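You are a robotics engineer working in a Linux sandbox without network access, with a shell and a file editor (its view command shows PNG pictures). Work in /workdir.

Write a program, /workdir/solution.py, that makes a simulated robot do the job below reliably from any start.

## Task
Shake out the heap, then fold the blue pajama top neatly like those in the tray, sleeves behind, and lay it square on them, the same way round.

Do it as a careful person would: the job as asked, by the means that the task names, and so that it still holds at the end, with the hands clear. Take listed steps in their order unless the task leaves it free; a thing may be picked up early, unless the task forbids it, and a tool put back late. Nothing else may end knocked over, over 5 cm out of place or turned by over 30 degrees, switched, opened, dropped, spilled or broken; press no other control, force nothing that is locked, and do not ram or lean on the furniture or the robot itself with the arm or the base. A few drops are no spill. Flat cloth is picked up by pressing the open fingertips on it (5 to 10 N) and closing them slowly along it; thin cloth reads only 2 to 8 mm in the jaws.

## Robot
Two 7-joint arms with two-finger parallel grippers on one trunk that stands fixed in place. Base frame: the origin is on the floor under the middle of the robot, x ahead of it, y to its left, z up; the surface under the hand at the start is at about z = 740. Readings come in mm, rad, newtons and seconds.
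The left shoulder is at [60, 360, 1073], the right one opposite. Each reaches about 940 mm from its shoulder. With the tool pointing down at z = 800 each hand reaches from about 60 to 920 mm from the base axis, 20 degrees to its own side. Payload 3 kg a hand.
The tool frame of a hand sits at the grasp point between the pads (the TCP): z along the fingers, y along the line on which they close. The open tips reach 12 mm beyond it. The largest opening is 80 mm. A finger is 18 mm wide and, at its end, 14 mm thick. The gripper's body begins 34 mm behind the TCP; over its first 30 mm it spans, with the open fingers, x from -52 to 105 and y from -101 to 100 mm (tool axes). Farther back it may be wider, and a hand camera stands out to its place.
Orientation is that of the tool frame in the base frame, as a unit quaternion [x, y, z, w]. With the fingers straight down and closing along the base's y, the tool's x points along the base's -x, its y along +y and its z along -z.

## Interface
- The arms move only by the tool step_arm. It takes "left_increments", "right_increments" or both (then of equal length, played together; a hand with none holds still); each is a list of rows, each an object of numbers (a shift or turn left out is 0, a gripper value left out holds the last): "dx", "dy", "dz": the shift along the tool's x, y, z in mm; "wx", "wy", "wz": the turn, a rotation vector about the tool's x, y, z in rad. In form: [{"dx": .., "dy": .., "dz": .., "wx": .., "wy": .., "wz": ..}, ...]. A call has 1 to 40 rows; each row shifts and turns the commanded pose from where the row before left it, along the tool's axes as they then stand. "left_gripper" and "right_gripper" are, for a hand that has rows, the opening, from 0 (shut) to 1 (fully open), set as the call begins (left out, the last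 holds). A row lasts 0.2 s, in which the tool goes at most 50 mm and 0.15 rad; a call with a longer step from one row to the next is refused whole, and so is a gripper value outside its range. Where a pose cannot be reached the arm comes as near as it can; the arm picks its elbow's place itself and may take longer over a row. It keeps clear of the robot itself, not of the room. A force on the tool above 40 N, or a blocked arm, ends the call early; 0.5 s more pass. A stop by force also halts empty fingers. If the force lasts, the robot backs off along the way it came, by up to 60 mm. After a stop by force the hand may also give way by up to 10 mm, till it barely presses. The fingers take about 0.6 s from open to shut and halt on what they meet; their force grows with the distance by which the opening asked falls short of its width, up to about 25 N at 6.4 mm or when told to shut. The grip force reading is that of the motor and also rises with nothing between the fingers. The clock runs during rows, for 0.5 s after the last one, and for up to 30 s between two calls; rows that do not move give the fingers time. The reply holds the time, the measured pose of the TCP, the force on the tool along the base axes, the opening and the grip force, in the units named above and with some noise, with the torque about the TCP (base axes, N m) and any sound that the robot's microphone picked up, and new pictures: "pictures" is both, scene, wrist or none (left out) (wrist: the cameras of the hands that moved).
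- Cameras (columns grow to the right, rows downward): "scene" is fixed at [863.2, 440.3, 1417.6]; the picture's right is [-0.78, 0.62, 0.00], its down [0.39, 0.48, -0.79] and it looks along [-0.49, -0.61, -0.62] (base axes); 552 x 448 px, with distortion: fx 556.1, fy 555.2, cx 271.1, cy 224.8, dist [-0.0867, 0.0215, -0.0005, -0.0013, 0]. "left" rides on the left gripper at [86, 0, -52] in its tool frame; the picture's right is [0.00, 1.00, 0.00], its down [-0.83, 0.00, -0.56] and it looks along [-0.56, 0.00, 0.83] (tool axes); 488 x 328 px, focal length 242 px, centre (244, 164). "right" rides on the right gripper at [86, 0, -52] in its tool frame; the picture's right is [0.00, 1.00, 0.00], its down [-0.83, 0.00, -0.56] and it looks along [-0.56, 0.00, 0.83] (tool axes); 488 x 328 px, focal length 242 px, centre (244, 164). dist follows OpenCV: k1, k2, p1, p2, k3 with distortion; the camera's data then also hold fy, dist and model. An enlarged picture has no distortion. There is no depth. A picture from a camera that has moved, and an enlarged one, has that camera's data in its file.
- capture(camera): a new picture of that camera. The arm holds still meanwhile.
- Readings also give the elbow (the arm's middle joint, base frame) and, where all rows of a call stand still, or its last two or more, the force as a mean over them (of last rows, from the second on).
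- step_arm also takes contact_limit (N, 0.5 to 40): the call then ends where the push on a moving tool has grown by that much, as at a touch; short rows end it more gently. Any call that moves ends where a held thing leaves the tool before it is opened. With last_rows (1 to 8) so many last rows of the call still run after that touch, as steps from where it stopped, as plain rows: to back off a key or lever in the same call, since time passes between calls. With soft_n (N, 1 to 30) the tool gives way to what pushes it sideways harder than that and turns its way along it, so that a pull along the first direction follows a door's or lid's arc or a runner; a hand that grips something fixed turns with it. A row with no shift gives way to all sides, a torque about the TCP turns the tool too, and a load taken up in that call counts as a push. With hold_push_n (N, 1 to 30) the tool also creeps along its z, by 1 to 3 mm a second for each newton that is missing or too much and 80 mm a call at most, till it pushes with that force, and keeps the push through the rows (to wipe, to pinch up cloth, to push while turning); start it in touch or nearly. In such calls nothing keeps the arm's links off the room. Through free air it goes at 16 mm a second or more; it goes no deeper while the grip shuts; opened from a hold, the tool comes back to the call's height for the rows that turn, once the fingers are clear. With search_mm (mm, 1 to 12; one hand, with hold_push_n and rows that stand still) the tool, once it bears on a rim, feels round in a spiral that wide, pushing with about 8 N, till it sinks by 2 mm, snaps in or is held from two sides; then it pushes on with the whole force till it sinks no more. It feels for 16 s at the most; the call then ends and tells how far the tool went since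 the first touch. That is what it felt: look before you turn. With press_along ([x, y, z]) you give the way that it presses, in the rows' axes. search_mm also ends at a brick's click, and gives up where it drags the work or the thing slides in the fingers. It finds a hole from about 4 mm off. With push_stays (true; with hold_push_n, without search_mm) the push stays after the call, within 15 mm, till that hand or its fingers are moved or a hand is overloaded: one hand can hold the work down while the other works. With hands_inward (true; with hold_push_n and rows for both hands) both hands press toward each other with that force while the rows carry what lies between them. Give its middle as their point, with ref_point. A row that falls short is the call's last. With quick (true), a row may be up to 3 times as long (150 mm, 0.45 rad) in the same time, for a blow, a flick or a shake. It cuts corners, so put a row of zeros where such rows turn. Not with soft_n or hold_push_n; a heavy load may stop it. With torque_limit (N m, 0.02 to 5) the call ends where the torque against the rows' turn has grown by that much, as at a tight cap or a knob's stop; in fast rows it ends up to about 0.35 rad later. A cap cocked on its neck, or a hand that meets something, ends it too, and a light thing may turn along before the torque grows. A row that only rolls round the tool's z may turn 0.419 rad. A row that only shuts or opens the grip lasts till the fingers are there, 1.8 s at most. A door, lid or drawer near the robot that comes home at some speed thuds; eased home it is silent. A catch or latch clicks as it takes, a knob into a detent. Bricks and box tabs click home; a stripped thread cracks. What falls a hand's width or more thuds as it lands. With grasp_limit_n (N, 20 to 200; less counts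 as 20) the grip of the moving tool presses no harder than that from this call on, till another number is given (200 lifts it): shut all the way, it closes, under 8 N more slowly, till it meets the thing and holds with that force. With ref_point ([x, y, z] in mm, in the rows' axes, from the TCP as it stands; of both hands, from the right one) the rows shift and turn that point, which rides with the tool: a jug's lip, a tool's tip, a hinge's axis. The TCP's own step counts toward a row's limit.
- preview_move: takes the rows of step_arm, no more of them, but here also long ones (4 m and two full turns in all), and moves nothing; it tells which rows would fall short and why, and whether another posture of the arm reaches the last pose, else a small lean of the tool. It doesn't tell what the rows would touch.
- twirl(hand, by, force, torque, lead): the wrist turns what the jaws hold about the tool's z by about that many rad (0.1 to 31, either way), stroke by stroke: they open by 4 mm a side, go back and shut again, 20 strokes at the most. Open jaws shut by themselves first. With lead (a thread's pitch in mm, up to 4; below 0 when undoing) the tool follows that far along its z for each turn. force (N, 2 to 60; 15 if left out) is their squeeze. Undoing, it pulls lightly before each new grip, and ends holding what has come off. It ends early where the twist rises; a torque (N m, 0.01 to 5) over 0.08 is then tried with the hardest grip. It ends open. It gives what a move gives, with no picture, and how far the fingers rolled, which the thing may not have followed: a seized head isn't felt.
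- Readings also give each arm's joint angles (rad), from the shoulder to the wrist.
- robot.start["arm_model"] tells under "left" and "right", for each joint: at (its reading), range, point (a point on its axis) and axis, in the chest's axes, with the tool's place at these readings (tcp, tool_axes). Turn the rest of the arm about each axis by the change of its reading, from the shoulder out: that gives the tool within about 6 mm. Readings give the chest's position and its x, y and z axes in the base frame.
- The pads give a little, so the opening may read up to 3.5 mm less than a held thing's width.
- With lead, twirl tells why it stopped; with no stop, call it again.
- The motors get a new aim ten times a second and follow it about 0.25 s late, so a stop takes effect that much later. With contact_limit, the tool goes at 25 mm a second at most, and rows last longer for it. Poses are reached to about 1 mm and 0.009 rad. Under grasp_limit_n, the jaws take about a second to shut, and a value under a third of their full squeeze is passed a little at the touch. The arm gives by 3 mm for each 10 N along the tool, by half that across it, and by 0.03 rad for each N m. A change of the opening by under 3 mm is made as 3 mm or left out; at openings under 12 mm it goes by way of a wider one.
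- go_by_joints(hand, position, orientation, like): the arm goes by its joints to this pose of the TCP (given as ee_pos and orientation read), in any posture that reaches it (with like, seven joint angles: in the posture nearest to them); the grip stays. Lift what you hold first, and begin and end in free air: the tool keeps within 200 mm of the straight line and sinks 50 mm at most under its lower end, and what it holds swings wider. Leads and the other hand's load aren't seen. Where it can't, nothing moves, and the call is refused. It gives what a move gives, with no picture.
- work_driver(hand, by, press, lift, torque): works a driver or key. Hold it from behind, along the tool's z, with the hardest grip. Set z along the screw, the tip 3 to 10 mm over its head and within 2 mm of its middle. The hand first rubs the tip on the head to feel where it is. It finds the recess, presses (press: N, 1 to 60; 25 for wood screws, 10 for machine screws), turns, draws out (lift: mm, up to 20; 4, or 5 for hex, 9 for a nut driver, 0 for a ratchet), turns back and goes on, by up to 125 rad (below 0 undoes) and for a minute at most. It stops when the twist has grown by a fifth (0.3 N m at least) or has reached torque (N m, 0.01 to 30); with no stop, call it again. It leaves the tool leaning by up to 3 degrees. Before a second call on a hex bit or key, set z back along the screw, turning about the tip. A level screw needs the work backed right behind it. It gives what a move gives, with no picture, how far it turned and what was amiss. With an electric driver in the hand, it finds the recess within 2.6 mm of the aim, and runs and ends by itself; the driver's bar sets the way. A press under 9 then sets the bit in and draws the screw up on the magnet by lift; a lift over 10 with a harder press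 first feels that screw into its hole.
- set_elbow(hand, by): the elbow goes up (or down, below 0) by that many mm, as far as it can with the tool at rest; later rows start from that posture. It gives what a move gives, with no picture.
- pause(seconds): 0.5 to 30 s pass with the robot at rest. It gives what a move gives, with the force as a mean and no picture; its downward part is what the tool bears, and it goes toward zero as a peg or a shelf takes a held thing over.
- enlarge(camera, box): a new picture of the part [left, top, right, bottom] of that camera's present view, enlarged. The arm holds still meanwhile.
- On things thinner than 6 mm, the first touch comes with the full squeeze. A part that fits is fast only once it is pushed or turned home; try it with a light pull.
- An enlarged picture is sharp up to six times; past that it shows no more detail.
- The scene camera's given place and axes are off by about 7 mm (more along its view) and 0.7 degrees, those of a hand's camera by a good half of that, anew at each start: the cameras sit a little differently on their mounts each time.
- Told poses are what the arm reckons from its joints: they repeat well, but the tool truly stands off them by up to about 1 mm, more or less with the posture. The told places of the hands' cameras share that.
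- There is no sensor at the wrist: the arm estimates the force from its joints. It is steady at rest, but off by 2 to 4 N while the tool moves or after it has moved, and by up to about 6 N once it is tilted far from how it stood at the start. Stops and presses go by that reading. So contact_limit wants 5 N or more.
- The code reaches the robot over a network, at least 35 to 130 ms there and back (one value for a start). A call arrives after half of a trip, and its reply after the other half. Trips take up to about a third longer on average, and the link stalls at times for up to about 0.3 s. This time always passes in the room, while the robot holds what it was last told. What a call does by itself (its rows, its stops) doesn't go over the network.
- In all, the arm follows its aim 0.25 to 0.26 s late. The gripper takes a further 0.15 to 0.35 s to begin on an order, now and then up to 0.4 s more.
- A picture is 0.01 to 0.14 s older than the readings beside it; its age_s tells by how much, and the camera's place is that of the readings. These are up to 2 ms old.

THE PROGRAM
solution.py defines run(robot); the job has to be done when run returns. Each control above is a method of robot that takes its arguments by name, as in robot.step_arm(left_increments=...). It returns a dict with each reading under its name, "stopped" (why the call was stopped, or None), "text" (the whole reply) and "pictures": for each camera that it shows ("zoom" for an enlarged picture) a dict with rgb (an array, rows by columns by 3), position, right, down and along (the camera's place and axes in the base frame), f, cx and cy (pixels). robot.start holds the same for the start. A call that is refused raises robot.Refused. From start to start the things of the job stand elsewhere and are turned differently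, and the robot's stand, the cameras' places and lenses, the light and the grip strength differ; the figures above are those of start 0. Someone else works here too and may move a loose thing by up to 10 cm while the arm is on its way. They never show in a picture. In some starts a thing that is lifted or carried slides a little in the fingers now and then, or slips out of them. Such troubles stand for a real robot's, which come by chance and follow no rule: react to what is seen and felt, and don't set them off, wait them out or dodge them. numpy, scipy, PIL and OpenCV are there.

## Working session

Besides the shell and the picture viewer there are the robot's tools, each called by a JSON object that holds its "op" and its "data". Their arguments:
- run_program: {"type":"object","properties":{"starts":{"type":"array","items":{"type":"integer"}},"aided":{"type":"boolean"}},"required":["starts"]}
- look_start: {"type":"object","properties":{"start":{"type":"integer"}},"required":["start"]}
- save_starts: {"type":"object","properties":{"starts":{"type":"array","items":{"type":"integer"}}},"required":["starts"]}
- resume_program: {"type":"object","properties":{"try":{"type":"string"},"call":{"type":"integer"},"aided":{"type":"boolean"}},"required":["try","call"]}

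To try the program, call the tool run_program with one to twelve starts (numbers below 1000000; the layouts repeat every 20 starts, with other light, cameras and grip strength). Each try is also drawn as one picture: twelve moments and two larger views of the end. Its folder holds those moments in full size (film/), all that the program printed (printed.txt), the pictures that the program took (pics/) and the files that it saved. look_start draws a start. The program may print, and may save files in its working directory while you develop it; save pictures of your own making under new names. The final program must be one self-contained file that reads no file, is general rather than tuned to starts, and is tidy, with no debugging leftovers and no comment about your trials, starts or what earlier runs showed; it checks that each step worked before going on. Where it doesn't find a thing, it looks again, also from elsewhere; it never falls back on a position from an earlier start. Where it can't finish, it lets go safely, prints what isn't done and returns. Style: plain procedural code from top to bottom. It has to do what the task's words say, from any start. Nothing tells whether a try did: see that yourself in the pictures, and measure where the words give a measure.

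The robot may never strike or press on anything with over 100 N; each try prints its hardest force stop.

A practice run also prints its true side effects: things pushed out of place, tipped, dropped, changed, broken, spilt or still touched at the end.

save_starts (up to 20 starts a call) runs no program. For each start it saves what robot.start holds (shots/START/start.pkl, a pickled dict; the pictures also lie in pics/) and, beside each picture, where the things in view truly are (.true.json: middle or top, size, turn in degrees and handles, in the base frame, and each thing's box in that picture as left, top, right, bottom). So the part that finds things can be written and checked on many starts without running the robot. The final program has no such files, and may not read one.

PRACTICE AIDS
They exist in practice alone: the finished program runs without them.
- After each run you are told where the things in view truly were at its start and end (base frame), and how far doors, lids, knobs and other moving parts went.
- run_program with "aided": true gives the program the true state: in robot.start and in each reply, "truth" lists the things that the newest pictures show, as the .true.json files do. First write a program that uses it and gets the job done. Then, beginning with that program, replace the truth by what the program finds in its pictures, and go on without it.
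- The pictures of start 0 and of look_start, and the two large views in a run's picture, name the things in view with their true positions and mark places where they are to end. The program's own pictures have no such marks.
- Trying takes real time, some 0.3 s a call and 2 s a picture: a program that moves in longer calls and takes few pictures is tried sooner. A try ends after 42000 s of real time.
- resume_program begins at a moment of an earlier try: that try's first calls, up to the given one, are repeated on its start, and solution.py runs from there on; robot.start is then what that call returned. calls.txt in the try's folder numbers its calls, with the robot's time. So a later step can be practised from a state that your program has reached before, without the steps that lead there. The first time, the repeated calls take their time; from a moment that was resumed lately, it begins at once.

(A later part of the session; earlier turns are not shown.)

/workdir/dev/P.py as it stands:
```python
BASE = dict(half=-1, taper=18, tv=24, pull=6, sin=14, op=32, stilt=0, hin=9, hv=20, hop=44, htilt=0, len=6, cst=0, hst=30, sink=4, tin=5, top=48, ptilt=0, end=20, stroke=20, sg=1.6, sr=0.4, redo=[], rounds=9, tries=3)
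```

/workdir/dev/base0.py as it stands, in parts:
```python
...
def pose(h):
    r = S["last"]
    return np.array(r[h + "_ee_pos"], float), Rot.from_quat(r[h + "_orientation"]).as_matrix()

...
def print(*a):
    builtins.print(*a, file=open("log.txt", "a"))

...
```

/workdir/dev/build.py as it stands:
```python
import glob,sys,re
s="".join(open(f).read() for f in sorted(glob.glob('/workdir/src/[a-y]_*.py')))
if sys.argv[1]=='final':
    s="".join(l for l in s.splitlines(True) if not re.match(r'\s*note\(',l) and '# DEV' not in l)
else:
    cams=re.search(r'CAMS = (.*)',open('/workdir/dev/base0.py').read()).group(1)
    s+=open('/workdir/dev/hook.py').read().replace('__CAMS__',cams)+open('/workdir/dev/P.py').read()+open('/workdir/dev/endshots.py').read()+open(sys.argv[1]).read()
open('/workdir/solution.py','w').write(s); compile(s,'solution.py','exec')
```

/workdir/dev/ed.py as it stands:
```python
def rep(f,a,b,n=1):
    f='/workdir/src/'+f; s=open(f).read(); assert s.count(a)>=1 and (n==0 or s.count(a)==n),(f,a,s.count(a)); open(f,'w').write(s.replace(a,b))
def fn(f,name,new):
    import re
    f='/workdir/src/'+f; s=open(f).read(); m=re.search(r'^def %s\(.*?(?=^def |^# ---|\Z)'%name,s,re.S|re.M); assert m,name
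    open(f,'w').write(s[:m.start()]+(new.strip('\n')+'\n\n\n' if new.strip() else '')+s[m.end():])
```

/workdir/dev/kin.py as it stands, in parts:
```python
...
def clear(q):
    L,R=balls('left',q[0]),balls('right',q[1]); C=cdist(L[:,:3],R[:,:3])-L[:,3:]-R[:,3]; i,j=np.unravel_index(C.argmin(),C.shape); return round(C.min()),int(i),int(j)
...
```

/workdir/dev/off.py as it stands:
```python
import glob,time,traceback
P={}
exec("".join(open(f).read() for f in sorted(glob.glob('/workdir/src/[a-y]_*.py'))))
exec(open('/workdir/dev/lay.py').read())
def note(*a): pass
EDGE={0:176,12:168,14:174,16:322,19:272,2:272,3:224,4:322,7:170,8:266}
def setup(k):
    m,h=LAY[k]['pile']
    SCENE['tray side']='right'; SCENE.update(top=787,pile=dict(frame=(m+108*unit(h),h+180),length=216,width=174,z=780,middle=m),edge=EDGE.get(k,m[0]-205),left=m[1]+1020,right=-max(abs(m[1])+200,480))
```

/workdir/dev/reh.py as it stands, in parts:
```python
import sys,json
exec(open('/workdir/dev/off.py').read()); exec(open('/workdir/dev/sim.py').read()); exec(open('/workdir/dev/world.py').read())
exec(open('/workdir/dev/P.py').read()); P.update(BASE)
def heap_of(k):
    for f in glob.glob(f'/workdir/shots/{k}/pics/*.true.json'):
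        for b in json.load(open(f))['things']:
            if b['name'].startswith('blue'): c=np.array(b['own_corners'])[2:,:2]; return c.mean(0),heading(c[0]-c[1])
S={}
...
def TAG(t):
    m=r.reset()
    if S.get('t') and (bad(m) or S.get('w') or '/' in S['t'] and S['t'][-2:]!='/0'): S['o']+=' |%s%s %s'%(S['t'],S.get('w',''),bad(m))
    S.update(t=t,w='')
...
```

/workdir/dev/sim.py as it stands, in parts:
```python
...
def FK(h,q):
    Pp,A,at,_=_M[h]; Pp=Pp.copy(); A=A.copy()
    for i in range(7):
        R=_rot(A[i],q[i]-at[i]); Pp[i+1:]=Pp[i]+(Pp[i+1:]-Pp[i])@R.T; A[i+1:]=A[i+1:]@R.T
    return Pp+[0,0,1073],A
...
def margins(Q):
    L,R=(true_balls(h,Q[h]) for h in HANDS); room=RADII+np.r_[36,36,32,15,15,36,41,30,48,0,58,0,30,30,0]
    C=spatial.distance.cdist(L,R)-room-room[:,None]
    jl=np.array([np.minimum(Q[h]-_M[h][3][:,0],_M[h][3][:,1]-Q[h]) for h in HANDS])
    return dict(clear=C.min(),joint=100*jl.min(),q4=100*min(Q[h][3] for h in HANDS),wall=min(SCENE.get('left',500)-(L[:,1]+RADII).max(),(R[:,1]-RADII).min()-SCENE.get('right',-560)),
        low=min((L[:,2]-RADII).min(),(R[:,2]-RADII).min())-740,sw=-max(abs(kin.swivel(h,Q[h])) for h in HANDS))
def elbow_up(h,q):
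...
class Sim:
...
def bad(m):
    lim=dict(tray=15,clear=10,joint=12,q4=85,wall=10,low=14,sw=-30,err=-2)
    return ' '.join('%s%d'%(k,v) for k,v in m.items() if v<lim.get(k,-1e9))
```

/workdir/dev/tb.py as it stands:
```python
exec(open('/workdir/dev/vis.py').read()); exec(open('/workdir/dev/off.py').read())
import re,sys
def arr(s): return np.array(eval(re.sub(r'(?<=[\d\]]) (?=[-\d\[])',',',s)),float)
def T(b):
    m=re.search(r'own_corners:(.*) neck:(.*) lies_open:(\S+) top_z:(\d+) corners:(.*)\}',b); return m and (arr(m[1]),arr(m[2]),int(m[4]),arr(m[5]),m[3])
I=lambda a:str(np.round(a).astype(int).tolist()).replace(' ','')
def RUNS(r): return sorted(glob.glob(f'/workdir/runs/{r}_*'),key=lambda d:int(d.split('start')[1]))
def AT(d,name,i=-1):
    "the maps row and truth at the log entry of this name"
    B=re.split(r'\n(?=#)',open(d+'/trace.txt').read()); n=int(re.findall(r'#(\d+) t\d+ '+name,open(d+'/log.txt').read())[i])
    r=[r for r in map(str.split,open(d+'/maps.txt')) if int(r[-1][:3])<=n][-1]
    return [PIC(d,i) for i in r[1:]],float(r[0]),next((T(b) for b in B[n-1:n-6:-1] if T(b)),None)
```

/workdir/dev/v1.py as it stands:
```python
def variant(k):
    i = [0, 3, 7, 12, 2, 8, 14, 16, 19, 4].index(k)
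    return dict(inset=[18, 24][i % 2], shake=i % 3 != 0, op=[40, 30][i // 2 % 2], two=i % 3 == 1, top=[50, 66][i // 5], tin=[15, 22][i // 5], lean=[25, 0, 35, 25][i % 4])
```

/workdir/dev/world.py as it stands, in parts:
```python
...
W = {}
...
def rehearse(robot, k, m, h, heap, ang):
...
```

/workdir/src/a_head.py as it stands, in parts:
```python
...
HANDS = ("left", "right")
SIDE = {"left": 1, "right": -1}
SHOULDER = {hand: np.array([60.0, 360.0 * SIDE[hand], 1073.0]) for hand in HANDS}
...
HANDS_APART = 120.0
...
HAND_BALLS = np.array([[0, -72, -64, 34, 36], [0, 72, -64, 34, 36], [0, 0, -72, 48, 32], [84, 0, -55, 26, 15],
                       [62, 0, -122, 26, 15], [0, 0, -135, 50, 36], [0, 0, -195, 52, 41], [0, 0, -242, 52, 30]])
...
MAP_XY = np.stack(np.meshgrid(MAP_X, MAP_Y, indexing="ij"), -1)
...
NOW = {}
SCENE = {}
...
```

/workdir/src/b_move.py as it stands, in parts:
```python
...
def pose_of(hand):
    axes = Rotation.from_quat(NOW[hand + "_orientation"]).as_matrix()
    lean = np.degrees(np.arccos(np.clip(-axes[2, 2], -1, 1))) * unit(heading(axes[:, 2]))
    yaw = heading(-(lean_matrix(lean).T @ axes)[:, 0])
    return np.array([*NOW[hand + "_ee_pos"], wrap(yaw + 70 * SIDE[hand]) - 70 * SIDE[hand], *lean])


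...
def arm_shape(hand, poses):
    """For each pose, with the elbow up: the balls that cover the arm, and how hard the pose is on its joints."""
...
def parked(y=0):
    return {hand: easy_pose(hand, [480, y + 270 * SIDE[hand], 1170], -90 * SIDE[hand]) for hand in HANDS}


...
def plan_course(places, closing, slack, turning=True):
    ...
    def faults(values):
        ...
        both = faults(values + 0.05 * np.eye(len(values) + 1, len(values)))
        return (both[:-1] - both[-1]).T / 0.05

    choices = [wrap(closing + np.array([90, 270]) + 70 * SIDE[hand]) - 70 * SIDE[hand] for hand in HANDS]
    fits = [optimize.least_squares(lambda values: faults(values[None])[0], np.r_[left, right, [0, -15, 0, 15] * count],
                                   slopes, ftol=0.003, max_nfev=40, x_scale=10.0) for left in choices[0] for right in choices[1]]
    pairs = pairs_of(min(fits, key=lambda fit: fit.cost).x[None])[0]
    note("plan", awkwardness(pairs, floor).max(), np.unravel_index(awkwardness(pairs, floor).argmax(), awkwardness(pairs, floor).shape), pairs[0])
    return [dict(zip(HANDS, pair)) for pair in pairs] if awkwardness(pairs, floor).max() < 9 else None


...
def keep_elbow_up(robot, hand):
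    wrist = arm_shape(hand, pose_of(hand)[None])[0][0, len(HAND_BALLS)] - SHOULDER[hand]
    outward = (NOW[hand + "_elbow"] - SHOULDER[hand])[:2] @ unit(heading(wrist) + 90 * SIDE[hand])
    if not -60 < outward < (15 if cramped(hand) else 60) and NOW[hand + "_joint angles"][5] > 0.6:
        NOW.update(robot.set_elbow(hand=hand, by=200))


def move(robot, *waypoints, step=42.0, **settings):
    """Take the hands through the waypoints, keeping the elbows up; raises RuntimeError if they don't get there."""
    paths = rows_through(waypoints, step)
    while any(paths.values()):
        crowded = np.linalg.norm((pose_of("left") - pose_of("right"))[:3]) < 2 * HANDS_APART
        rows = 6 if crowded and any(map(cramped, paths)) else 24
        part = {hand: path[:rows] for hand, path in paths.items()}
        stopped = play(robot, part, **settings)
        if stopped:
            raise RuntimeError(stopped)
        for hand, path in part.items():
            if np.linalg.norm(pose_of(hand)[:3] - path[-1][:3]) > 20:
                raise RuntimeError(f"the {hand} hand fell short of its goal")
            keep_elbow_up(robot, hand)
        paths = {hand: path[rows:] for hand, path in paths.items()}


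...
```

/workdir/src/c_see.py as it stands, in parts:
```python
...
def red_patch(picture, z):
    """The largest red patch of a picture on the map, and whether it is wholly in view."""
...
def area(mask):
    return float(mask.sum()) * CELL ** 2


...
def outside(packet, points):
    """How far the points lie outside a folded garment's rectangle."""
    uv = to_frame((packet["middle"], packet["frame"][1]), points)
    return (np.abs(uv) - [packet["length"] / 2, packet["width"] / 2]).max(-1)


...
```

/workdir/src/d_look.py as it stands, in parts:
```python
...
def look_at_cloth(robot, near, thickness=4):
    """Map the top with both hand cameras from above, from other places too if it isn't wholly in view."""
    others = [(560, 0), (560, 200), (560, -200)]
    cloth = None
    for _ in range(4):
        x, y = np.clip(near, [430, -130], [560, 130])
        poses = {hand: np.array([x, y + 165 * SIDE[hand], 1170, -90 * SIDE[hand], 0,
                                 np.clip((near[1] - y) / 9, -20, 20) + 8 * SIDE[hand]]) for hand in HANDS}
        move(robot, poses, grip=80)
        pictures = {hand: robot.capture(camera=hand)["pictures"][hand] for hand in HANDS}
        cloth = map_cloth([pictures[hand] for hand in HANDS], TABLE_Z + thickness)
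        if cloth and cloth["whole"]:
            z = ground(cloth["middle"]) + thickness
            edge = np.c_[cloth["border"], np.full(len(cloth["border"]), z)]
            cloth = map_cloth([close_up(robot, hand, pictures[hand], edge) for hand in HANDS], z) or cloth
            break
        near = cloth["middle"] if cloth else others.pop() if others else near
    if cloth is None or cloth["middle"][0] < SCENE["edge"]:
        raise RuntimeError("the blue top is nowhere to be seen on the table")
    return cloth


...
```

```bash
cd /workdir && python3 - <<'E'
exec(open('/workdir/dev/ed.py').read())
fn('b_move.py','cramped','''
def cramped(hand, poses):
    """Whether these poses take the elbow near a wall, or near where one may be."""
    elbows = arm_shape(hand, np.array(poses))[0][:, -1]
    return (SIDE[hand] * (SCENE.get(hand, 0) - elbows[:, 1])).min() < 190
''')
rep('b_move.py','(15 if cramped(hand) else 60) and NOW','(15 if cramped(hand, [pose]) else 60) and NOW')
rep('b_move.py','''    wrist = arm_shape(hand, pose_of(hand)[None])[0][0, len(HAND_BALLS)] - SHOULDER[hand]
''','''    pose = pose_of(hand)
    wrist = arm_shape(hand, pose[None])[0][0, len(HAND_BALLS)] - SHOULDER[hand]
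''')
rep('b_move.py','''        crowded = np.linalg.norm((pose_of("left") - pose_of("right"))[:3]) < 2 * HANDS_APART
        rows = 6 if crowded and any(map(cramped, paths)) else 24
''','''        rows = 5 if any(cramped(hand, path[:24]) for hand, path in paths.items()) else 24
''')
w=open('/workdir/dev/sim.py').read()
w=w.replace("low=min(","elb=min(SIDE[h]*(SCENE.get(h,600*SIDE[h])-FK(h,Q[h])[0][3,1]) for h in HANDS),low=min(").replace("lim=dict(tray=15,","lim=dict(elb=115,tray=15,")
open('/workdir/dev/sim.py','w').write(w)
E
bash dev/reh.sh 0,1,3,5,7 8,13,17,19; R2=1 bash dev/reh.sh 1,3 8,13
```

```text
0 [360. 256.] -48  
1 [492. 400.] -72  |f1 4.2@0,3  |stack 3.2@0,24   wall-10 elb99
3 [372. 244.] -54  |f-2 3.0@0,11  
5 [432. 280.] -60  |spread tray10 |f-2 3.1@0,10  
7 [360. 244.] -54  |stack 7.1@13,5  joint3
8 [408. 256.] -54  |f-2 3.1@0,10  |end wall-9 elb90
13 [372. 244.] -54  |spread clear3 |f-2 3.0@0,11  
17 [480. 364.] -69  |f-2 3.0@0,28  
19 [480. 424.] -69  elb87 |f-1 3.2@0,4 q481 |f-2 3.7@0,28  |stack 3.2@0,24  |end wall-27 elb78
1 170 0  elb112 |pile0 elb114 |pile1 wall8 elb112 |r2 wall-3 elb102
3 0 0  |survey wall-13
8 0 0  |pile1 wall-5 |l2 wall1 |r1 wall-2
13 0 0 
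```

```bash
cd /workdir && sed -i 's/lim=dict(elb=115/lim=dict(elb=int(__import__("os").environ.get("ELB",115))/' dev/sim.py && ELB=260 python3 dev/reh.py 8 v 2>&1 | grep " end " | cut -c1-130 | head -24; python3 dev/reh.py 19 v 2>&1 | grep -v survey | grep elb | cut -c1-200 | head -12; sed -n '/^#12[4-7] /,+2p' runs/017_start8/trace.txt | cut -c1-200; cat dev/kin.py
```

```text
    end 0 5 elb252 [405, -150, 1010, -95, 3, -11, 1.0, 0.2, 0.0, 2.1, 0.1, 0.7, -0.8, 0] [401, -574, 978, 60, -12, 10, -0.2, -0.2,
    end 1 5 elb228 [412, -112, 1024, -95, 3, -10, 0.9, 0.1, -0.0, 2.1, 0.1, 0.8, -0.8, 0] [407, -571, 987, 54, -14, 9, -0.2, -0.2,
    end 2 5 elb204 [419, -74, 1039, -94, 3, -9, 0.9, 0.0, -0.0, 2.2, 0.1, 0.8, -0.8, 0] [413, -568, 997, 49, -15, 8, -0.2, -0.2, -
    end 3 5 elb182 [425, -35, 1053, -94, 2, -8, 0.9, -0.1, -0.1, 2.2, 0.1, 0.8, -0.9, 0] [420, -564, 1006, 43, -16, 7, -0.2, -0.1,
    end 4 5 elb161 [432, 3, 1068, -93, 2, -7, 0.8, -0.1, -0.1, 2.3, 0.1, 0.9, -0.9, 1] [426, -561, 1015, 38, -17, 6, -0.2, -0.1, -
    end 0 5 elb142 [439, 41, 1083, -93, 2, -6, 0.8, -0.2, -0.1, 2.3, 0.0, 1.0, -1.0, 2] [432, -558, 1024, 33, -19, 5, -0.2, -0.1, 
    end 1 5 elb125 [446, 79, 1097, -92, 2, -5, 0.8, -0.3, -0.2, 2.3, 0.0, 1.0, -1.0, 3] [439, -555, 1034, 27, -20, 5, -0.2, -0.1, 
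    end 2 5 elb111 [453, 117, 1112, -92, 1, -4, 0.8, -0.3, -0.2, 2.3, -0.0, 1.1, -1.0, 4] [445, -552, 1043, 22, -21, 4, -0.2, -0.1
    end 3 5 wall5 elb99 [460, 155, 1126, -91, 1, -3, 0.7, -0.4, -0.2, 2.3, -0.1, 1.1, -1.1, 6] [451, -549, 1052, 16, -22, 3, -0.1,
    end 4 5 wall-9 elb90 [466, 194, 1141, -91, 1, -2, 0.7, -0.4, -0.3, 2.3, -0.1, 1.2, -1.1, 8] [458, -545, 1061, 11, -24, 2, -0.1
    end 0 2 wall9 elb110 [473, 232, 1155, -90, 0, -1, 0.4, -0.4, -0.1, 2.3, -0.0, 1.3, -1.2, 3] [464, -542, 1071, 5, -25, 1, -0.1,
    end 1 2 wall1 elb107 [480, 270, 1170, -90, 0, 0, 0.4, -0.4, -0.2, 2.2, -0.1, 1.3, -1.3, 5] [470, -539, 1080, 0, -26, 0, -0.1, 
    end 0 4 elb121 [480, 270, 1170, -90, 0, 0, 0.3, -0.4, -0.1, 2.2, -0.0, 1.3, -1.3, 2] [503, -514, 1080, 0, -26, 0, -0.1, 0.0, -
    end 1 4 elb121 [480, 270, 1170, -90, 0, 0, 0.3, -0.4, -0.1, 2.2, -0.0, 1.3, -1.3, 2] [536, -488, 1080, 0, -26, 0, -0.1, 0.1, -
    end 2 4 elb121 [480, 270, 1170, -90, 0, 0, 0.3, -0.4, -0.1, 2.2, -0.0, 1.3, -1.3, 2] [569, -462, 1080, 0, -26, 0, -0.0, 0.2, -
    end 3 4 elb121 [480, 270, 1170, -90, 0, 0, 0.3, -0.4, -0.1, 2.2, -0.0, 1.3, -1.3, 2] [602, -437, 1080, 0, -26, 0, -0.0, 0.3, -
    end 0 9 elb121 [480, 270, 1170, -90, 0, 0, 0.3, -0.4, -0.1, 2.2, -0.0, 1.3, -1.3, 2] [587, -446, 1048, 0, -22, 0, -0.0, 0.2, -
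    end 1 9 elb121 [480, 270, 1170, -90, 0, 0, 0.3, -0.4, -0.1, 2.2, -0.0, 1.3, -1.3, 2] [572, -455, 1016, 0, -17, 0, -0.0, 0.1, -
    end 2 9 elb121 [480, 270, 1170, -90, 0, 0, 0.3, -0.4, -0.1, 2.2, -0.0, 1.3, -1.3, 2] [557, -464, 985, -1, -13, 0, -0.1, 0.1, -
    end 3 9 elb121 [480, 270, 1170, -90, 0, 0, 0.3, -0.4, -0.1, 2.2, -0.0, 1.3, -1.3, 2] [543, -473, 953, -1, -9, 0, -0.1, 0.1, -0
    end 4 9 elb121 [480, 270, 1170, -90, 0, 0, 0.3, -0.4, -0.1, 2.2, -0.0, 1.3, -1.3, 2] [528, -482, 921, -1, -4, 0, -0.1, 0.1, -0
    end 5 9 elb121 [480, 270, 1170, -90, 0, 0, 0.3, -0.4, -0.1, 2.2, -0.0, 1.3, -1.3, 2] [513, -491, 889, -1, 0, 0, -0.1, 0.1, -0.
    end 6 9 elb121 [480, 270, 1170, -90, 0, 0, 0.3, -0.4, -0.1, 2.2, -0.0, 1.3, -1.3, 2] [513, -491, 864, -1, 0, 0, -0.1, 0.2, -0.
    end 7 9 elb121 [480, 270, 1170, -90, 0, 0, 0.3, -0.4, -0.1, 2.2, -0.0, 1.3, -1.3, 2] [513, -491, 839, -1, 0, 0, -0.1, 0.2, -0.
    end 4 5 elb110 [478, 284, 1170, -90, 0, 0, 0.4, -0.4, -0.2, 2.3, -0.1, 1.3, -1.3, 6] [507, -235, 1042, 41, 0, 0, 0.3, -0.2, -0.0, 2.4, -0.0, 1.0, -0.4, 0]
    end 0 5 elb106 [479, 282, 1170, -90, 0, 0, 0.4, -0.4, -0.2, 2.3, -0.1, 1.3, -1.3, 6] [503, -240, 1060, 48, 0, 0, 0.3, -0.3, -0.0, 2.4, -0.0, 1.0, -0.6, 0]
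    end 1 5 wall4 elb101 [479, 280, 1170, -90, 0, 0, 0.4, -0.4, -0.2, 2.2, -0.1, 1.3, -1.3, 6] [499, -245, 1078, 55, 0, 0, 0.3, -0.3, -0.0, 2.4, -0.0, 1.1, -0.7, -1]
    end 2 5 wall-1 elb96 [479, 278, 1170, -90, 0, 0, 0.4, -0.4, -0.2, 2.2, -0.1, 1.3, -1.3, 6] [496, -250, 1097, 62, 0, 0, 0.3, -0.3, -0.1, 2.3, -0.0, 1.1, -0.8, -1]
    end 3 5 wall-8 elb92 [479, 276, 1170, -90, 0, 0, 0.4, -0.4, -0.2, 2.2, -0.1, 1.3, -1.3, 5] [492, -255, 1115, 69, 0, 0, 0.3, -0.3, -0.1, 2.3, -0.0, 1.2, -0.9, -2]
    end 4 5 wall-14 elb87 [480, 274, 1170, -90, 0, 0, 0.4, -0.4, -0.2, 2.2, -0.1, 1.3, -1.3, 5] [488, -260, 1133, 76, 0, 0, 0.3, -0.4, -0.1, 2.3, -0.0, 1.2, -1.1, -3]
    end 0 2 wall-20 elb83 [480, 272, 1170, -90, 0, 0, 0.4, -0.4, -0.2, 2.2, -0.1, 1.3, -1.3, 5] [484, -265, 1152, 83, 0, 0, 0.4, -0.4, -0.1, 2.3, -0.0, 1.3, -1.2, -3]
    end 1 2 wall-27 elb78 [480, 270, 1170, -90, 0, 0, 0.4, -0.4, -0.2, 2.2, -0.1, 1.3, -1.3, 5] [480, -270, 1170, 90, 0, 0, 0.4, -0.4, -0.1, 2.2, -0.1, 1.3, -1.3, -4]
#124 t206.2 r4194 set_elbow 0 {hand:right by:200} stop=None
    l [387.5, -426.0, 812.3] F[2.10 -2.50 2.70] gap 5.5 26.1 q[1.2, 1.2, -0.0, 0.9, -0.1, 0.6, -0.5] el[181 59 1111]
    r [393.1, -562.8, 812.0] F[1.20 0.50 5] gap 5.2 36.6 q[-0.1, 0.3, -0.5, 2.5, 0.4, 0.7, -2.5] el[209 -411 1359]
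#125 t212.2 r4376 step_arm 1 {pictures:none left_gripper:0.25 right_gripper:0.25} stop=None
    l [387.3, -425.3, 811.2] F[1.60 0.80 1.20] gap 20.3 0.1 q[1.2, 1.2, -0.0, 0.9, -0.1, 0.6, -0.5] el[182 59 1109]
    r [392.3, -563.2, 812.1] F[-1.10 -2.80 2.20] gap 20.0 0.0 q[-0.1, 0.3, -0.5, 2.5, 0.4, 0.7, -2.5] el[209 -411 1359]
#126 t214.2 r4410 step_arm 5 {} stop=None
    l [382.0, -404.3, 892.6] F[0 1.20 1.60] gap 20.3 0.0 q[1.1, 1.0, 0.1, 1.2, -0.0, 0.7, -0.6] el[191 84 1187]
    r [384.9, -580.5, 891.7] F[0.30 -2.40 0.50] gap 20.3 0.0 q[-0.1, -0.0, -0.5, 2.6, 0.2, 0.8, -2.4] el[123 -410 1390]
#127 t218.4 r4414 step_arm 18 {left_gripper:1.00 right_gripper:1.00} stop=None
    l [481.2, 269.1, 1173.6] F[-0.60 -1.60 -0.40] gap 79.5 0.1 q[0.5, -0.4, -0.2, 2.2, -0.1, 1.3, -1.3] el[20 406 1394]
    r [472.4, -546.4, 1079.5] F[0.80 -1.20 -1.40] gap 79.8 0.2 q[-0.1, -0.0, -0.3, 2.0, -0.2, 1.6, -0.3] el[128 -388 1391]
import pickle,re,glob,numpy as np
from scipy.spatial.transform import Rotation as Rt
AM=pickle.load(open('/workdir/shots/0/start.pkl','rb'))['arm_model']
def fk(hand,q):
    m=AM[hand]; P=np.array(m['point']+[m['tcp']],float); A=np.array(m['axis']+m['tool_axes'],float)
    for i in range(7):
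        R=Rt.from_rotvec(A[i]*(q[i]-m['at'][i])).as_matrix()
        P[i+1:]=P[i]+(P[i+1:]-P[i])@R.T; A[i+1:]=A[i+1:]@R.T
    return P+[0,0,1073],A
def records(pat):
    for f in sorted(glob.glob(pat+'/trace.txt')):
        for blk in re.split(r'\n(?=#)',open(f).read()):
            m=re.findall(r'^\s+[lr] (\[.*?\]) F.* q(\[.*?\]) el',blk,re.M)
            if len(m)==2: yield f.split('/')[-2],blk,[(np.array(eval(a)),np.array(eval(b))) for a,b in m]
from scipy.spatial.distance import cdist
HB=np.array([[0,-72,-64,34],[0,72,-64,34],[0,-30,-66,36],[0,30,-66,36],[84,0,-55,26],[62,0,-122,26],[0,0,-135,50],[0,0,-195,52],[0,0,-242,52]],float)
def balls(h,q):
    P,A=fk(h,q); T=A[7:]
    f=-A[4]*(1 if h=='left' else -1); W=P[4]; y=A[5]
    return np.vstack([np.c_[P[7]+HB[:,:3]@T,HB[:,3]],np.r_[W,52],np.r_[W+80*y,55],np.r_[W+80*y-100*f,35],np.r_[W+50*y-180*f,50],np.r_[W-250*f,60],np.r_[P[3],100]])
def clear(q):
    L,R=balls('left',q[0]),balls('right',q[1]); C=cdist(L[:,:3],R[:,:3])-L[:,3:]-R[:,3]; i,j=np.unravel_index(C.argmin(),C.shape); return round(C.min()),int(i),int(j)
def jac(h,q):
    P,A=fk(h,q); return np.vstack([np.cross(A[:7],P[7]-P[:7]).T/1000,A[:7].T])
def swivel(h,q):
    P,A=fk(h,q); w=P[4]-P[0]; w/=np.linalg.norm(w); l=np.cross([0,0,1],w); l/=np.linalg.norm(l); e=P[3]-P[0]
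    return np.degrees(np.arctan2(e@l,e@np.cross(w,l)))
def null(h,q):
    n=np.linalg.svd(jac(h,q))[2][-1]; return n*np.sign(swivel(h,q+.01*n)-swivel(h,q))
SEGN=['upper','fore','wrist','tool','hand','cam']
def segs(h,q,n=12):
    P,A=fk(h,q); T=A[7:]; t=np.linspace(0,1,n)[:,None]
    S=[(P[0],P[3]),(P[3],P[4]),(P[4],P[7]-207*T[2]),(P[7]-207*T[2],P[7]-100*T[2]),(P[7]-64*T[2]-70*T[1],P[7]-64*T[2]+70*T[1]),(P[7]+[86,0,-52]@T,P[7]+[86,0,-52]@T)]
    return np.array([a+t*(b-a) for a,b in S])
def segd(q):
    L,R=segs('left',q[0]),segs('right',q[1]); n=L.shape[1]
    return cdist(L.reshape(-1,3),R.reshape(-1,3)).reshape(6,n,6,n).min((1,3))
def states():
    for d,blk,r in records('/workdir/runs/0[01][0789]*'): yield d[1:].replace('start','')+blk.split()[0],[x[1] for x in r],blk
    for f in sorted(glob.glob('/workdir/runs/*/air.pkl')):
        for b in pickle.load(open(f,'rb')): yield f.split('/')[-2][1:].replace('start','')+'*',np.array(b[1]),' '.join(b[4])
```

```bash
cd /workdir && python3 - <<'E'
exec(open('/workdir/dev/ed.py').read())
rep('b_move.py','[480, y + 270 * SIDE[hand], 1170]','[570, y + 270 * SIDE[hand], 1170]')
rep('d_look.py','np.clip(near, [430, -130], [560, 130])','np.clip(near, [480, -130], [560, 130])')
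E
bash dev/reh.sh; R2=1 bash dev/reh.sh
```

```text
0 [360. 256.] -48  
1 [492. 400.] -72  |f1 4.2@0,3  |stack 3.2@0,24   wall-4 elb104
2 [420. 280.] -57  |f-2 3.0@0,10  sw-38 
3 [372. 244.] -54  |f-2 3.0@0,11  
4 [528. 340.] -75  |f2 2.9@0,0 clear-7 q482 |stack 3.2@0,24 clear1
5 [432. 280.] -60  |heap clear3 |spread tray10 |f-2 3.1@0,10  
6 [432. 280.] -60  |heap clear3 |f-2 3.1@0,10  
7 [360. 244.] -54  |stack 7.1@13,5  joint3
8 [408. 256.] -54  |f-2 3.1@0,10  
9 [360. 244.] -51  |f-2 3.0@0,11   
10 [408. 268.] -54  |f-2 3.1@0,11  
11 [372. 292.] -51  |heap clear3 wall6
12 [360. 244.] -54  |stack 3.4@12,23 clear2
13 [372. 244.] -54  |spread clear3 |f-2 3.0@0,11  
14 [360. 232.] -54  |heap clear3 |f-2 3.1@0,11  joint9
15 [528. 352.] -75  |heap clear3 |f2 2.9@0,28 clear-8 |stack 3.2@0,24  
16 [528. 340.] -75  |f2 2.9@0,0 clear-11 q482 |stack 3.3@0,24 
17 [480. 364.] -69  |f-2 3.0@0,28  
18 [384. 292.] -54  sw-31 
19 [480. 424.] -69  elb113 |f-1 3.2@0,4 q481 |f-2 3.7@0,28  |stack 3.2@0,24  |end wall5 elb109
0 40 0 
1 170 0  |r2 wall-5 elb104
2 30 0  |r1 sw-30
3 0 0  |survey wall-13
4 40 0 
5 40 0 
6 60 0 
7 30 0 
8 0 0  |pile1 wall-2 |l2 wall-4 |r1 wall-1
9 50 0 
10 20 0 
11 70 0 
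12 0 0 
13 0 0 
14 0 0  |survey wall0
15 120 0 
16 0 0  |survey wall-2
17 120 0 
18 70 0 
19 190 0  elb99 |pile0 wall0 elb99 |pile1 wall0 elb101 |pile2 wall8 elb112 |l1 wall0 elb106 |l2 wall1 elb106 |r2 wall-5 elb99
```

```bash
cd /workdir && python3 - <<'E'
exec(open('/workdir/dev/tb.py').read())
# bare-pile check on all saved looks at the stack
out=[]
for d in RUNS('017')+RUNS('018')+RUNS('016'):
    log=open(d+'/log.txt').read()
    if ' final ' not in log: continue
    s=re.search(r'scene \{pile:\{frame:\[\[.*?\] (\S+)\] middle:(\[.*?\]) length:(\d+) width:(\d+).*top:(\d+).*edge:(\d+)',log)
    pile=dict(frame=(0,float(s[1])),middle=arr(s[2]),length=int(s[3]),width=int(s[4]),z=int(s[5])-10)
    pics,z,t=AT(d,'final',0)
    around=(np.abs(outside(pile,MAP_XY)-80)<50)&(MAP_XY[...,0]>int(s[6]))
    out.append((d[-11:],[area(red_patch(p,pile['z'])[0]&around) for p in pics]))
print([o for o in out if max(o[1])>0],len(out))
E
```

```text
[] 34
```

```bash
cd /workdir && for d in runs/01[5678]_*; do grep -h " plan " $d/log.txt | awk -v d=${d##*/} '$4>4.5{print d,$1,$4,$5,$6}'; done; python3 - <<'E'
import sys; sys.argv=['x','7']
src=open('/workdir/dev/reh.py').read().split('for k in map(int')[0]; exec(src)
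rng=np.random.default_rng(0)
for k in (7,7,7,7,12,12,14,14):
    SCENE.clear(); W.clear(); r=Sim(k); S.update(o='',t=''); m,h=LAY[k]['pile']; dm=rng.normal(0,4,2); dh=rng.normal(0,1.5)
    try: rehearse(r,k,m+dm,h+dh,*heap_of(k))
    except (RuntimeError,TypeError) as e: TAG(''); S['o']+=' FAIL '+str(e)
    print(k,dm.round(),round(dh),S['o'],flush=True)
E
```

```text
015_start1 #103 6 [0 28]
015_start13 #78 5 [0 11]
015_start15 #77 6 [0 28]
015_start16 #77 5 [0 0]
015_start17 #76 5 [0 28]
015_start19 #77 7 [0 28]
015_start19 #104 5 [0 24]
015_start4 #77 5 [0 0]
015_start4 #102 5 [0 24]
015_start7 #102 7 [12 28]
016_start19 #76 7 [0 28]
016_start19 #101 5 [0 28]
016_start4 #102 6 [0 28]
016_start5 #77 7 [0 11]
017_start1 #101 5 [0 24]
017_start15 #95 5 [0 7]
017_start15 #121 5 [0 24]
017_start17 #79 6 [0 28]
017_start19 #78 7 [0 28]
017_start4 #106 5 [0 24]
017_start7 #102 8 [13 5]
018_start14 #244 5 [0 7]
018_start14 #272 5 [0 7]
018_start17 #82 6 [0 28]
018_start17 #236 23 [5 3]
018_start17 #466 7 [0 28]
018_start19 #76 6 [0 28]
018_start19 #268 6 [0 28]
018_start9 #115 35 [5 3]
7 [ 1. -1.] 1  |heap clear4 |f-2 2.9@0,11  |stack 6.5@13,5 clear9 joint4
7 [ 0. -2.] 1  |heap clear4 |spread clear6 |f-2 3.1@0,11  |stack 5.3@12,5 clear4 joint4
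7 [5. 4.] -1  |heap clear4 |f-2 2.9@0,11  |stack 5.5@13,5 clear7 joint4
7 [-5. -2.] 0  |heap clear4 |spread clear6 |f-2 3.1@0,11  |stack 7.8@12,5 clear7 joint2
12 [-9. -1.] -2  |heap clear4 |f-2 2.9@0,11  |stack 5.1@12,23 clear2
12 [-3. -2.] 0  |heap clear4 |f-2 2.9@0,11  |stack 5.9@12,3 clear-2 joint7 wall-46 elb109 sw-49
14 [2. 4.] 0  |survey wall4 |heap clear3 |spread clear8 |f-2 3.1@0,11  |stack 2.4@0,7 clear5 joint9
14 [ 5. -3.] 1  |survey wall-2 |heap clear3 |spread clear8 |f-2 3.1@0,11  |stack 2.6@0,7 clear4 joint9
```

```bash
cd /workdir && python3 - <<'E'
exec(open('/workdir/dev/ed.py').read())
rep('b_move.py','.max() < 9 else None','.max() < 13 else None')
s=open('/workdir/dev/faults.py').read()+'''
def variant(k):
    L, R = ("left",), ("right",)
    f = {0: ("turn_over", 1, 0.4, L), 2: ("turn_over", 3, 0.2, R), 3: ("lay_on_pile", 1, 0.5, HANDS), 14: ("turn_over", 2, 0.2, R)}.get(k)
    return dict(fault=f, tag=str(f and f[0][:5]) + str(f and f[1]))
'''
open('/workdir/dev/v12.py','w').write(s)
E
python3 dev/build.py dev/v12.py
```

```text
(no output)
```

{"op": "run_program", "data": {"starts": [108,128,109,119,101,107,117,112,100,102,103,114], "aided": true}}

```text
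start 108: the program ran to its end; ended at 297 s after 225 calls; force stops 0; side effects: none; picture: runs/023_start108/film.png
truly, at the start (base frame, mm): blue pajama top middle [704.0, -213.0, 772.0], its own corners (two of the hem, then the upper outer ends) [[625.0, -205.0, 741.0], [698.0, -209.0, 741.0], [738.0, -319.0, 741.0], [662.0, -129.0, 741.0]], the middle of its top edge [784.0, -249.0, 745.0], 21% lying open; folded red pajama top middle [476.0, -488.0, 776.0], turned -92.0 degrees; folded yellow pajama top middle [475.0, -499.0, 755.0], turned -94.0 degrees; valet tray middle [475.0, -493.0, 747.0], turned -93.0 degrees
truly, at the end (base frame, mm): blue pajama top middle [459.0, -490.0, 800.0], its own corners (two of the hem, then the upper outer ends) [[536.0, -472.0, 790.0], [528.0, -571.0, 792.0], [503.0, -557.0, 808.0], [482.0, -448.0, 796.0]], the middle of its top edge [585.0, -479.0, 788.0], 29% lying open

start 128: the program ran to its end; ended at 282 s after 212 calls; force stops 0; side effects: none; picture: runs/023_start128/film.png
truly, at the start (base frame, mm): blue pajama top middle [704.0, -213.0, 772.0], its own corners (two of the hem, then the upper outer ends) [[625.0, -205.0, 741.0], [698.0, -209.0, 741.0], [738.0, -319.0, 741.0], [662.0, -129.0, 741.0]], the middle of its top edge [784.0, -249.0, 745.0], 21% lying open; folded red pajama top middle [476.0, -488.0, 776.0], turned -92.0 degrees; folded yellow pajama top middle [475.0, -499.0, 755.0], turned -94.0 degrees; valet tray middle [475.0, -493.0, 747.0], turned -93.0 degrees
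truly, at the end (base frame, mm): blue pajama top middle [469.0, -493.0, 801.0], its own corners (two of the hem, then the upper outer ends) [[542.0, -439.0, 788.0], [529.0, -537.0, 788.0], [490.0, -563.0, 809.0], [492.0, -457.0, 804.0]], the middle of its top edge [589.0, -517.0, 787.0], 30% lying open

start 109: the program ran to its end; ended at 227 s after 161 calls; force stops 0; side effects: none; picture: runs/023_start109/film.png
truly, at the start (base frame, mm): blue pajama top middle [664.0, 26.0, 772.0], its own corners (two of the hem, then the upper outer ends) [[590.0, -2.0, 741.0], [657.0, 27.0, 741.0], [740.0, -54.0, 741.0], [589.0, 83.0, 741.0]], the middle of its top edge [751.0, 28.0, 745.0], 21% lying open; folded red pajama top middle [445.0, -349.0, 776.0], turned -105.0 degrees; folded yellow pajama top middle [441.0, -358.0, 755.0], turned -108.0 degrees; valet tray middle [442.0, -354.0, 747.0], turned -106.0 degrees
truly, at the end (base frame, mm): blue pajama top middle [430.0, -347.0, 801.0], its own corners (two of the hem, then the upper outer ends) [[531.0, -347.0, 794.0], [506.0, -422.0, 792.0], [442.0, -408.0, 807.0], [458.0, -331.0, 799.0]], the middle of its top edge [541.0, -371.0, 790.0], 26% lying open; folded red pajama top middle [445.0, -349.0, 776.0], turned -105.0 degrees; folded yellow pajama top middle [441.0, -358.0, 755.0], turned -108.0 degrees

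start 119: the program ran to its end; ended at 310 s after 226 calls; force stops 0; side effects: none; picture: runs/023_start119/film.png
truly, at the start (base frame, mm): blue pajama top middle [745.0, 177.0, 772.0], its own corners (two of the hem, then the upper outer ends) [[670.0, 205.0, 741.0], [740.0, 183.0, 741.0], [750.0, 67.0, 741.0], [726.0, 270.0, 741.0]], the middle of its top edge [812.0, 122.0, 745.0], 21% lying open; folded red pajama top middle [478.0, -188.0, 776.0], turned -86.0 degrees; folded yellow pajama top middle [480.0, -195.0, 755.0], turned -89.0 degrees; valet tray middle [477.0, -194.0, 747.0], turned -87.0 degrees
truly, at the end (base frame, mm): blue pajama top middle [477.0, -194.0, 800.0], its own corners (two of the hem, then the upper outer ends) [[567.0, -159.0, 794.0], [576.0, -222.0, 788.0], [492.0, -185.0, 804.0], [489.0, -151.0, 797.0]], the middle of its top edge [592.0, -198.0, 788.0], 26% lying open; folded red pajama top middle [478.0, -189.0, 776.0], turned -86.0 degrees; folded yellow pajama top middle [480.0, -195.0, 755.0], turned -89.0 degrees; valet tray middle [477.0, -194.0, 747.0], turned -87.0 degrees

start 101: the program ran to its end; ended at 313 s after 215 calls; force stops 0; side effects: none; picture: runs/023_start101/film.png
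truly, at the start (base frame, mm): blue pajama top middle [662.0, 170.0, 772.0], its own corners (two of the hem, then the upper outer ends) [[583.0, 176.0, 741.0], [656.0, 174.0, 741.0], [697.0, 65.0, 741.0], [619.0, 254.0, 741.0]], the middle of its top edge [742.0, 135.0, 745.0], 20% lying open; folded red pajama top middle [434.0, -210.0, 776.0], turned -86.0 degrees; valet tray middle [433.0, -215.0, 747.0], turned -88.0 degrees
truly, at the end (base frame, mm): blue pajama top middle [432.0, -220.0, 800.0], its own corners (two of the hem, then the upper outer ends) [[485.0, -109.0, 772.0], [433.0, -245.0, 788.0], [456.0, -276.0, 790.0], [462.0, -124.0, 806.0]], the middle of its top edge [558.0, -275.0, 772.0], 31% lying open; folded red pajama top middle [435.0, -211.0, 776.0], turned -86.0 degrees; folded yellow pajama top middle [436.0, -217.0, 755.0], turned -89.0 degrees

start 107: the program ran to its end; ended at 763 s after 541 calls; force stops 0; side effects: none; picture: runs/023_start107/film.png
truly, at the start (base frame, mm): blue pajama top middle [651.0, -122.0, 772.0], its own corners (two of the hem, then the upper outer ends) [[577.0, -94.0, 741.0], [647.0, -116.0, 741.0], [657.0, -232.0, 741.0], [632.0, -29.0, 741.0]], the middle of its top edge [719.0, -176.0, 745.0], 20% lying open; folded red pajama top middle [382.0, -351.0, 776.0], turned -106.0 degrees; folded yellow pajama top middle [378.0, -358.0, 755.0], turned -109.0 degrees; valet tray middle [380.0, -355.0, 747.0], turned -107.0 degrees
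truly, at the end (base frame, mm): blue pajama top middle [362.0, -358.0, 804.0], its own corners (two of the hem, then the upper outer ends) [[448.0, -339.0, 797.0], [416.0, -415.0, 797.0], [400.0, -440.0, 801.0], [398.0, -387.0, 804.0]], the middle of its top edge [467.0, -410.0, 788.0], 27% lying open; folded red pajama top middle [382.0, -350.0, 776.0], turned -106.0 degrees

start 117: the program ran to its end; ended at 253 s after 176 calls; force stops 0; side effects: none; picture: runs/023_start117/film.png
truly, at the start (base frame, mm): blue pajama top middle [641.0, 15.0, 772.0], its own corners (two of the hem, then the upper outer ends) [[565.0, -7.0, 741.0], [634.0, 17.0, 741.0], [711.0, -71.0, 741.0], [570.0, 78.0, 741.0]], the middle of its top edge [728.0, 11.0, 745.0], 21% lying open; folded red pajama top middle [461.0, -247.0, 776.0], turned -91.0 degrees; folded yellow pajama top middle [459.0, -257.0, 755.0], turned -94.0 degrees; valet tray middle [459.0, -251.0, 747.0], turned -92.0 degrees
truly, at the end (base frame, mm): blue pajama top middle [447.0, -243.0, 802.0], its own corners (two of the hem, then the upper outer ends) [[527.0, -192.0, 791.0], [523.0, -273.0, 794.0], [471.0, -288.0, 799.0], [472.0, -208.0, 807.0]], the middle of its top edge [569.0, -255.0, 788.0], 27% lying open; folded red pajama top middle [461.0, -247.0, 776.0], turned -91.0 degrees; folded yellow pajama top middle [459.0, -257.0, 755.0], turned -94.0 degrees; valet tray middle [459.0, -252.0, 747.0], turned -92.0 degrees

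start 112: the program ran to its end; ended at 255 s after 164 calls; force stops 0; side effects: none; picture: runs/023_start112/film.png
truly, at the start (base frame, mm): blue pajama top middle [630.0, 3.0, 772.0], its own corners (two of the hem, then the upper outer ends) [[556.0, 32.0, 741.0], [625.0, 9.0, 741.0], [633.0, -107.0, 741.0], [612.0, 96.0, 741.0]], the middle of its top edge [696.0, -53.0, 745.0], 21% lying open; valet tray middle [377.0, -418.0, 747.0], turned -66.0 degrees
truly, at the end (base frame, mm): blue pajama top middle [354.0, -416.0, 800.0], its own corners (two of the hem, then the upper outer ends) [[396.0, -311.0, 792.0], [445.0, -414.0, 791.0], [397.0, -463.0, 797.0], [354.0, -382.0, 791.0]], the middle of its top edge [461.0, -362.0, 788.0], 29% lying open

start 100: the program ran to its end; ended at 332 s after 227 calls; force stops 0; side effects: none; picture: runs/023_start100/film.png
truly, at the start (base frame, mm): blue pajama top middle [562.0, 17.0, 772.0], its own corners (two of the hem, then the upper outer ends) [[484.0, 33.0, 741.0], [557.0, 22.0, 741.0], [585.0, -91.0, 741.0], [528.0, 105.0, 741.0]], the middle of its top edge [638.0, -26.0, 745.0], 20% lying open; folded red pajama top middle [398.0, -373.0, 776.0], turned -61.0 degrees; folded yellow pajama top middle [401.0, -385.0, 755.0], turned -63.0 degrees; valet tray middle [400.0, -378.0, 747.0], turned -62.0 degrees
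truly, at the end (base frame, mm): blue pajama top middle [387.0, -377.0, 801.0], its own corners (two of the hem, then the upper outer ends) [[426.0, -282.0, 791.0], [492.0, -386.0, 797.0], [424.0, -340.0, 803.0], [375.0, -315.0, 803.0]], the middle of its top edge [492.0, -329.0, 789.0], 29% lying open; folded red pajama top middle [398.0, -373.0, 776.0], turned -61.0 degrees

start 102: the program ran to its end; ended at 220 s after 162 calls; force stops 0; side effects: none; picture: runs/023_start102/film.png
truly, at the start (base frame, mm): blue pajama top middle [642.0, -27.0, 772.0], its own corners (two of the hem, then the upper outer ends) [[564.0, -41.0, 741.0], [635.0, -24.0, 741.0], [703.0, -118.0, 741.0], [577.0, 43.0, 741.0]], the middle of its top edge [728.0, -39.0, 745.0], 20% lying open; folded red pajama top middle [465.0, -348.0, 776.0], turned -82.0 degrees; folded yellow pajama top middle [467.0, -351.0, 755.0], turned -85.0 degrees; valet tray middle [465.0, -353.0, 747.0], turned -83.0 degrees
truly, at the end (base frame, mm): blue pajama top middle [458.0, -354.0, 801.0], its own corners (two of the hem, then the upper outer ends) [[531.0, -300.0, 791.0], [539.0, -387.0, 790.0], [472.0, -372.0, 802.0], [465.0, -297.0, 804.0]], the middle of its top edge [583.0, -341.0, 786.0], 30% lying open; folded red pajama top middle [465.0, -348.0, 776.0], turned -82.0 degrees; folded yellow pajama top middle [467.0, -351.0, 755.0], turned -85.0 degrees; valet tray middle [465.0, -353.0, 747.0], turned -83.0 degrees

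start 103: the program ran to its end; ended at 244 s after 168 calls; force stops 0; side effects: none; picture: runs/023_start103/film.png
truly, at the start (base frame, mm): blue pajama top middle [686.0, -84.0, 772.0], its own corners (two of the hem, then the upper outer ends) [[609.0, -66.0, 741.0], [681.0, -79.0, 741.0], [707.0, -192.0, 741.0], [655.0, 5.0, 741.0]], the middle of its top edge [761.0, -129.0, 745.0], 20% lying open; folded red pajama top middle [436.0, -448.0, 776.0], turned -90.0 degrees; folded yellow pajama top middle [435.0, -457.0, 755.0], turned -92.0 degrees; valet tray middle [435.0, -453.0, 747.0], turned -91.0 degrees
truly, at the end (base frame, mm): blue pajama top middle [432.0, -452.0, 802.0], its own corners (two of the hem, then the upper outer ends) [[515.0, -404.0, 788.0], [498.0, -487.0, 788.0], [453.0, -500.0, 804.0], [470.0, -422.0, 799.0]], the middle of its top edge [554.0, -468.0, 787.0], 28% lying open

start 114: the program ran to its end; ended at 232 s after 163 calls; force stops 0; side effects: none; picture: runs/023_start114/film.png
truly, at the start (base frame, mm): blue pajama top middle [656.0, -23.0, 772.0], its own corners (two of the hem, then the upper outer ends) [[579.0, -6.0, 741.0], [651.0, -18.0, 741.0], [677.0, -131.0, 741.0], [624.0, 66.0, 741.0]], the middle of its top edge [731.0, -68.0, 745.0], 21% lying open; folded red pajama top middle [404.0, -434.0, 776.0], turned -116.0 degrees; folded yellow pajama top middle [398.0, -436.0, 755.0], turned -119.0 degrees; valet tray middle [401.0, -438.0, 747.0], turned -117.0 degrees
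truly, at the end (base frame, mm): blue pajama top middle [387.0, -432.0, 801.0], its own corners (two of the hem, then the upper outer ends) [[471.0, -439.0, 790.0], [427.0, -502.0, 791.0], [375.0, -483.0, 809.0], [426.0, -405.0, 807.0]], the middle of its top edge [489.0, -501.0, 788.0], 28% lying open
```

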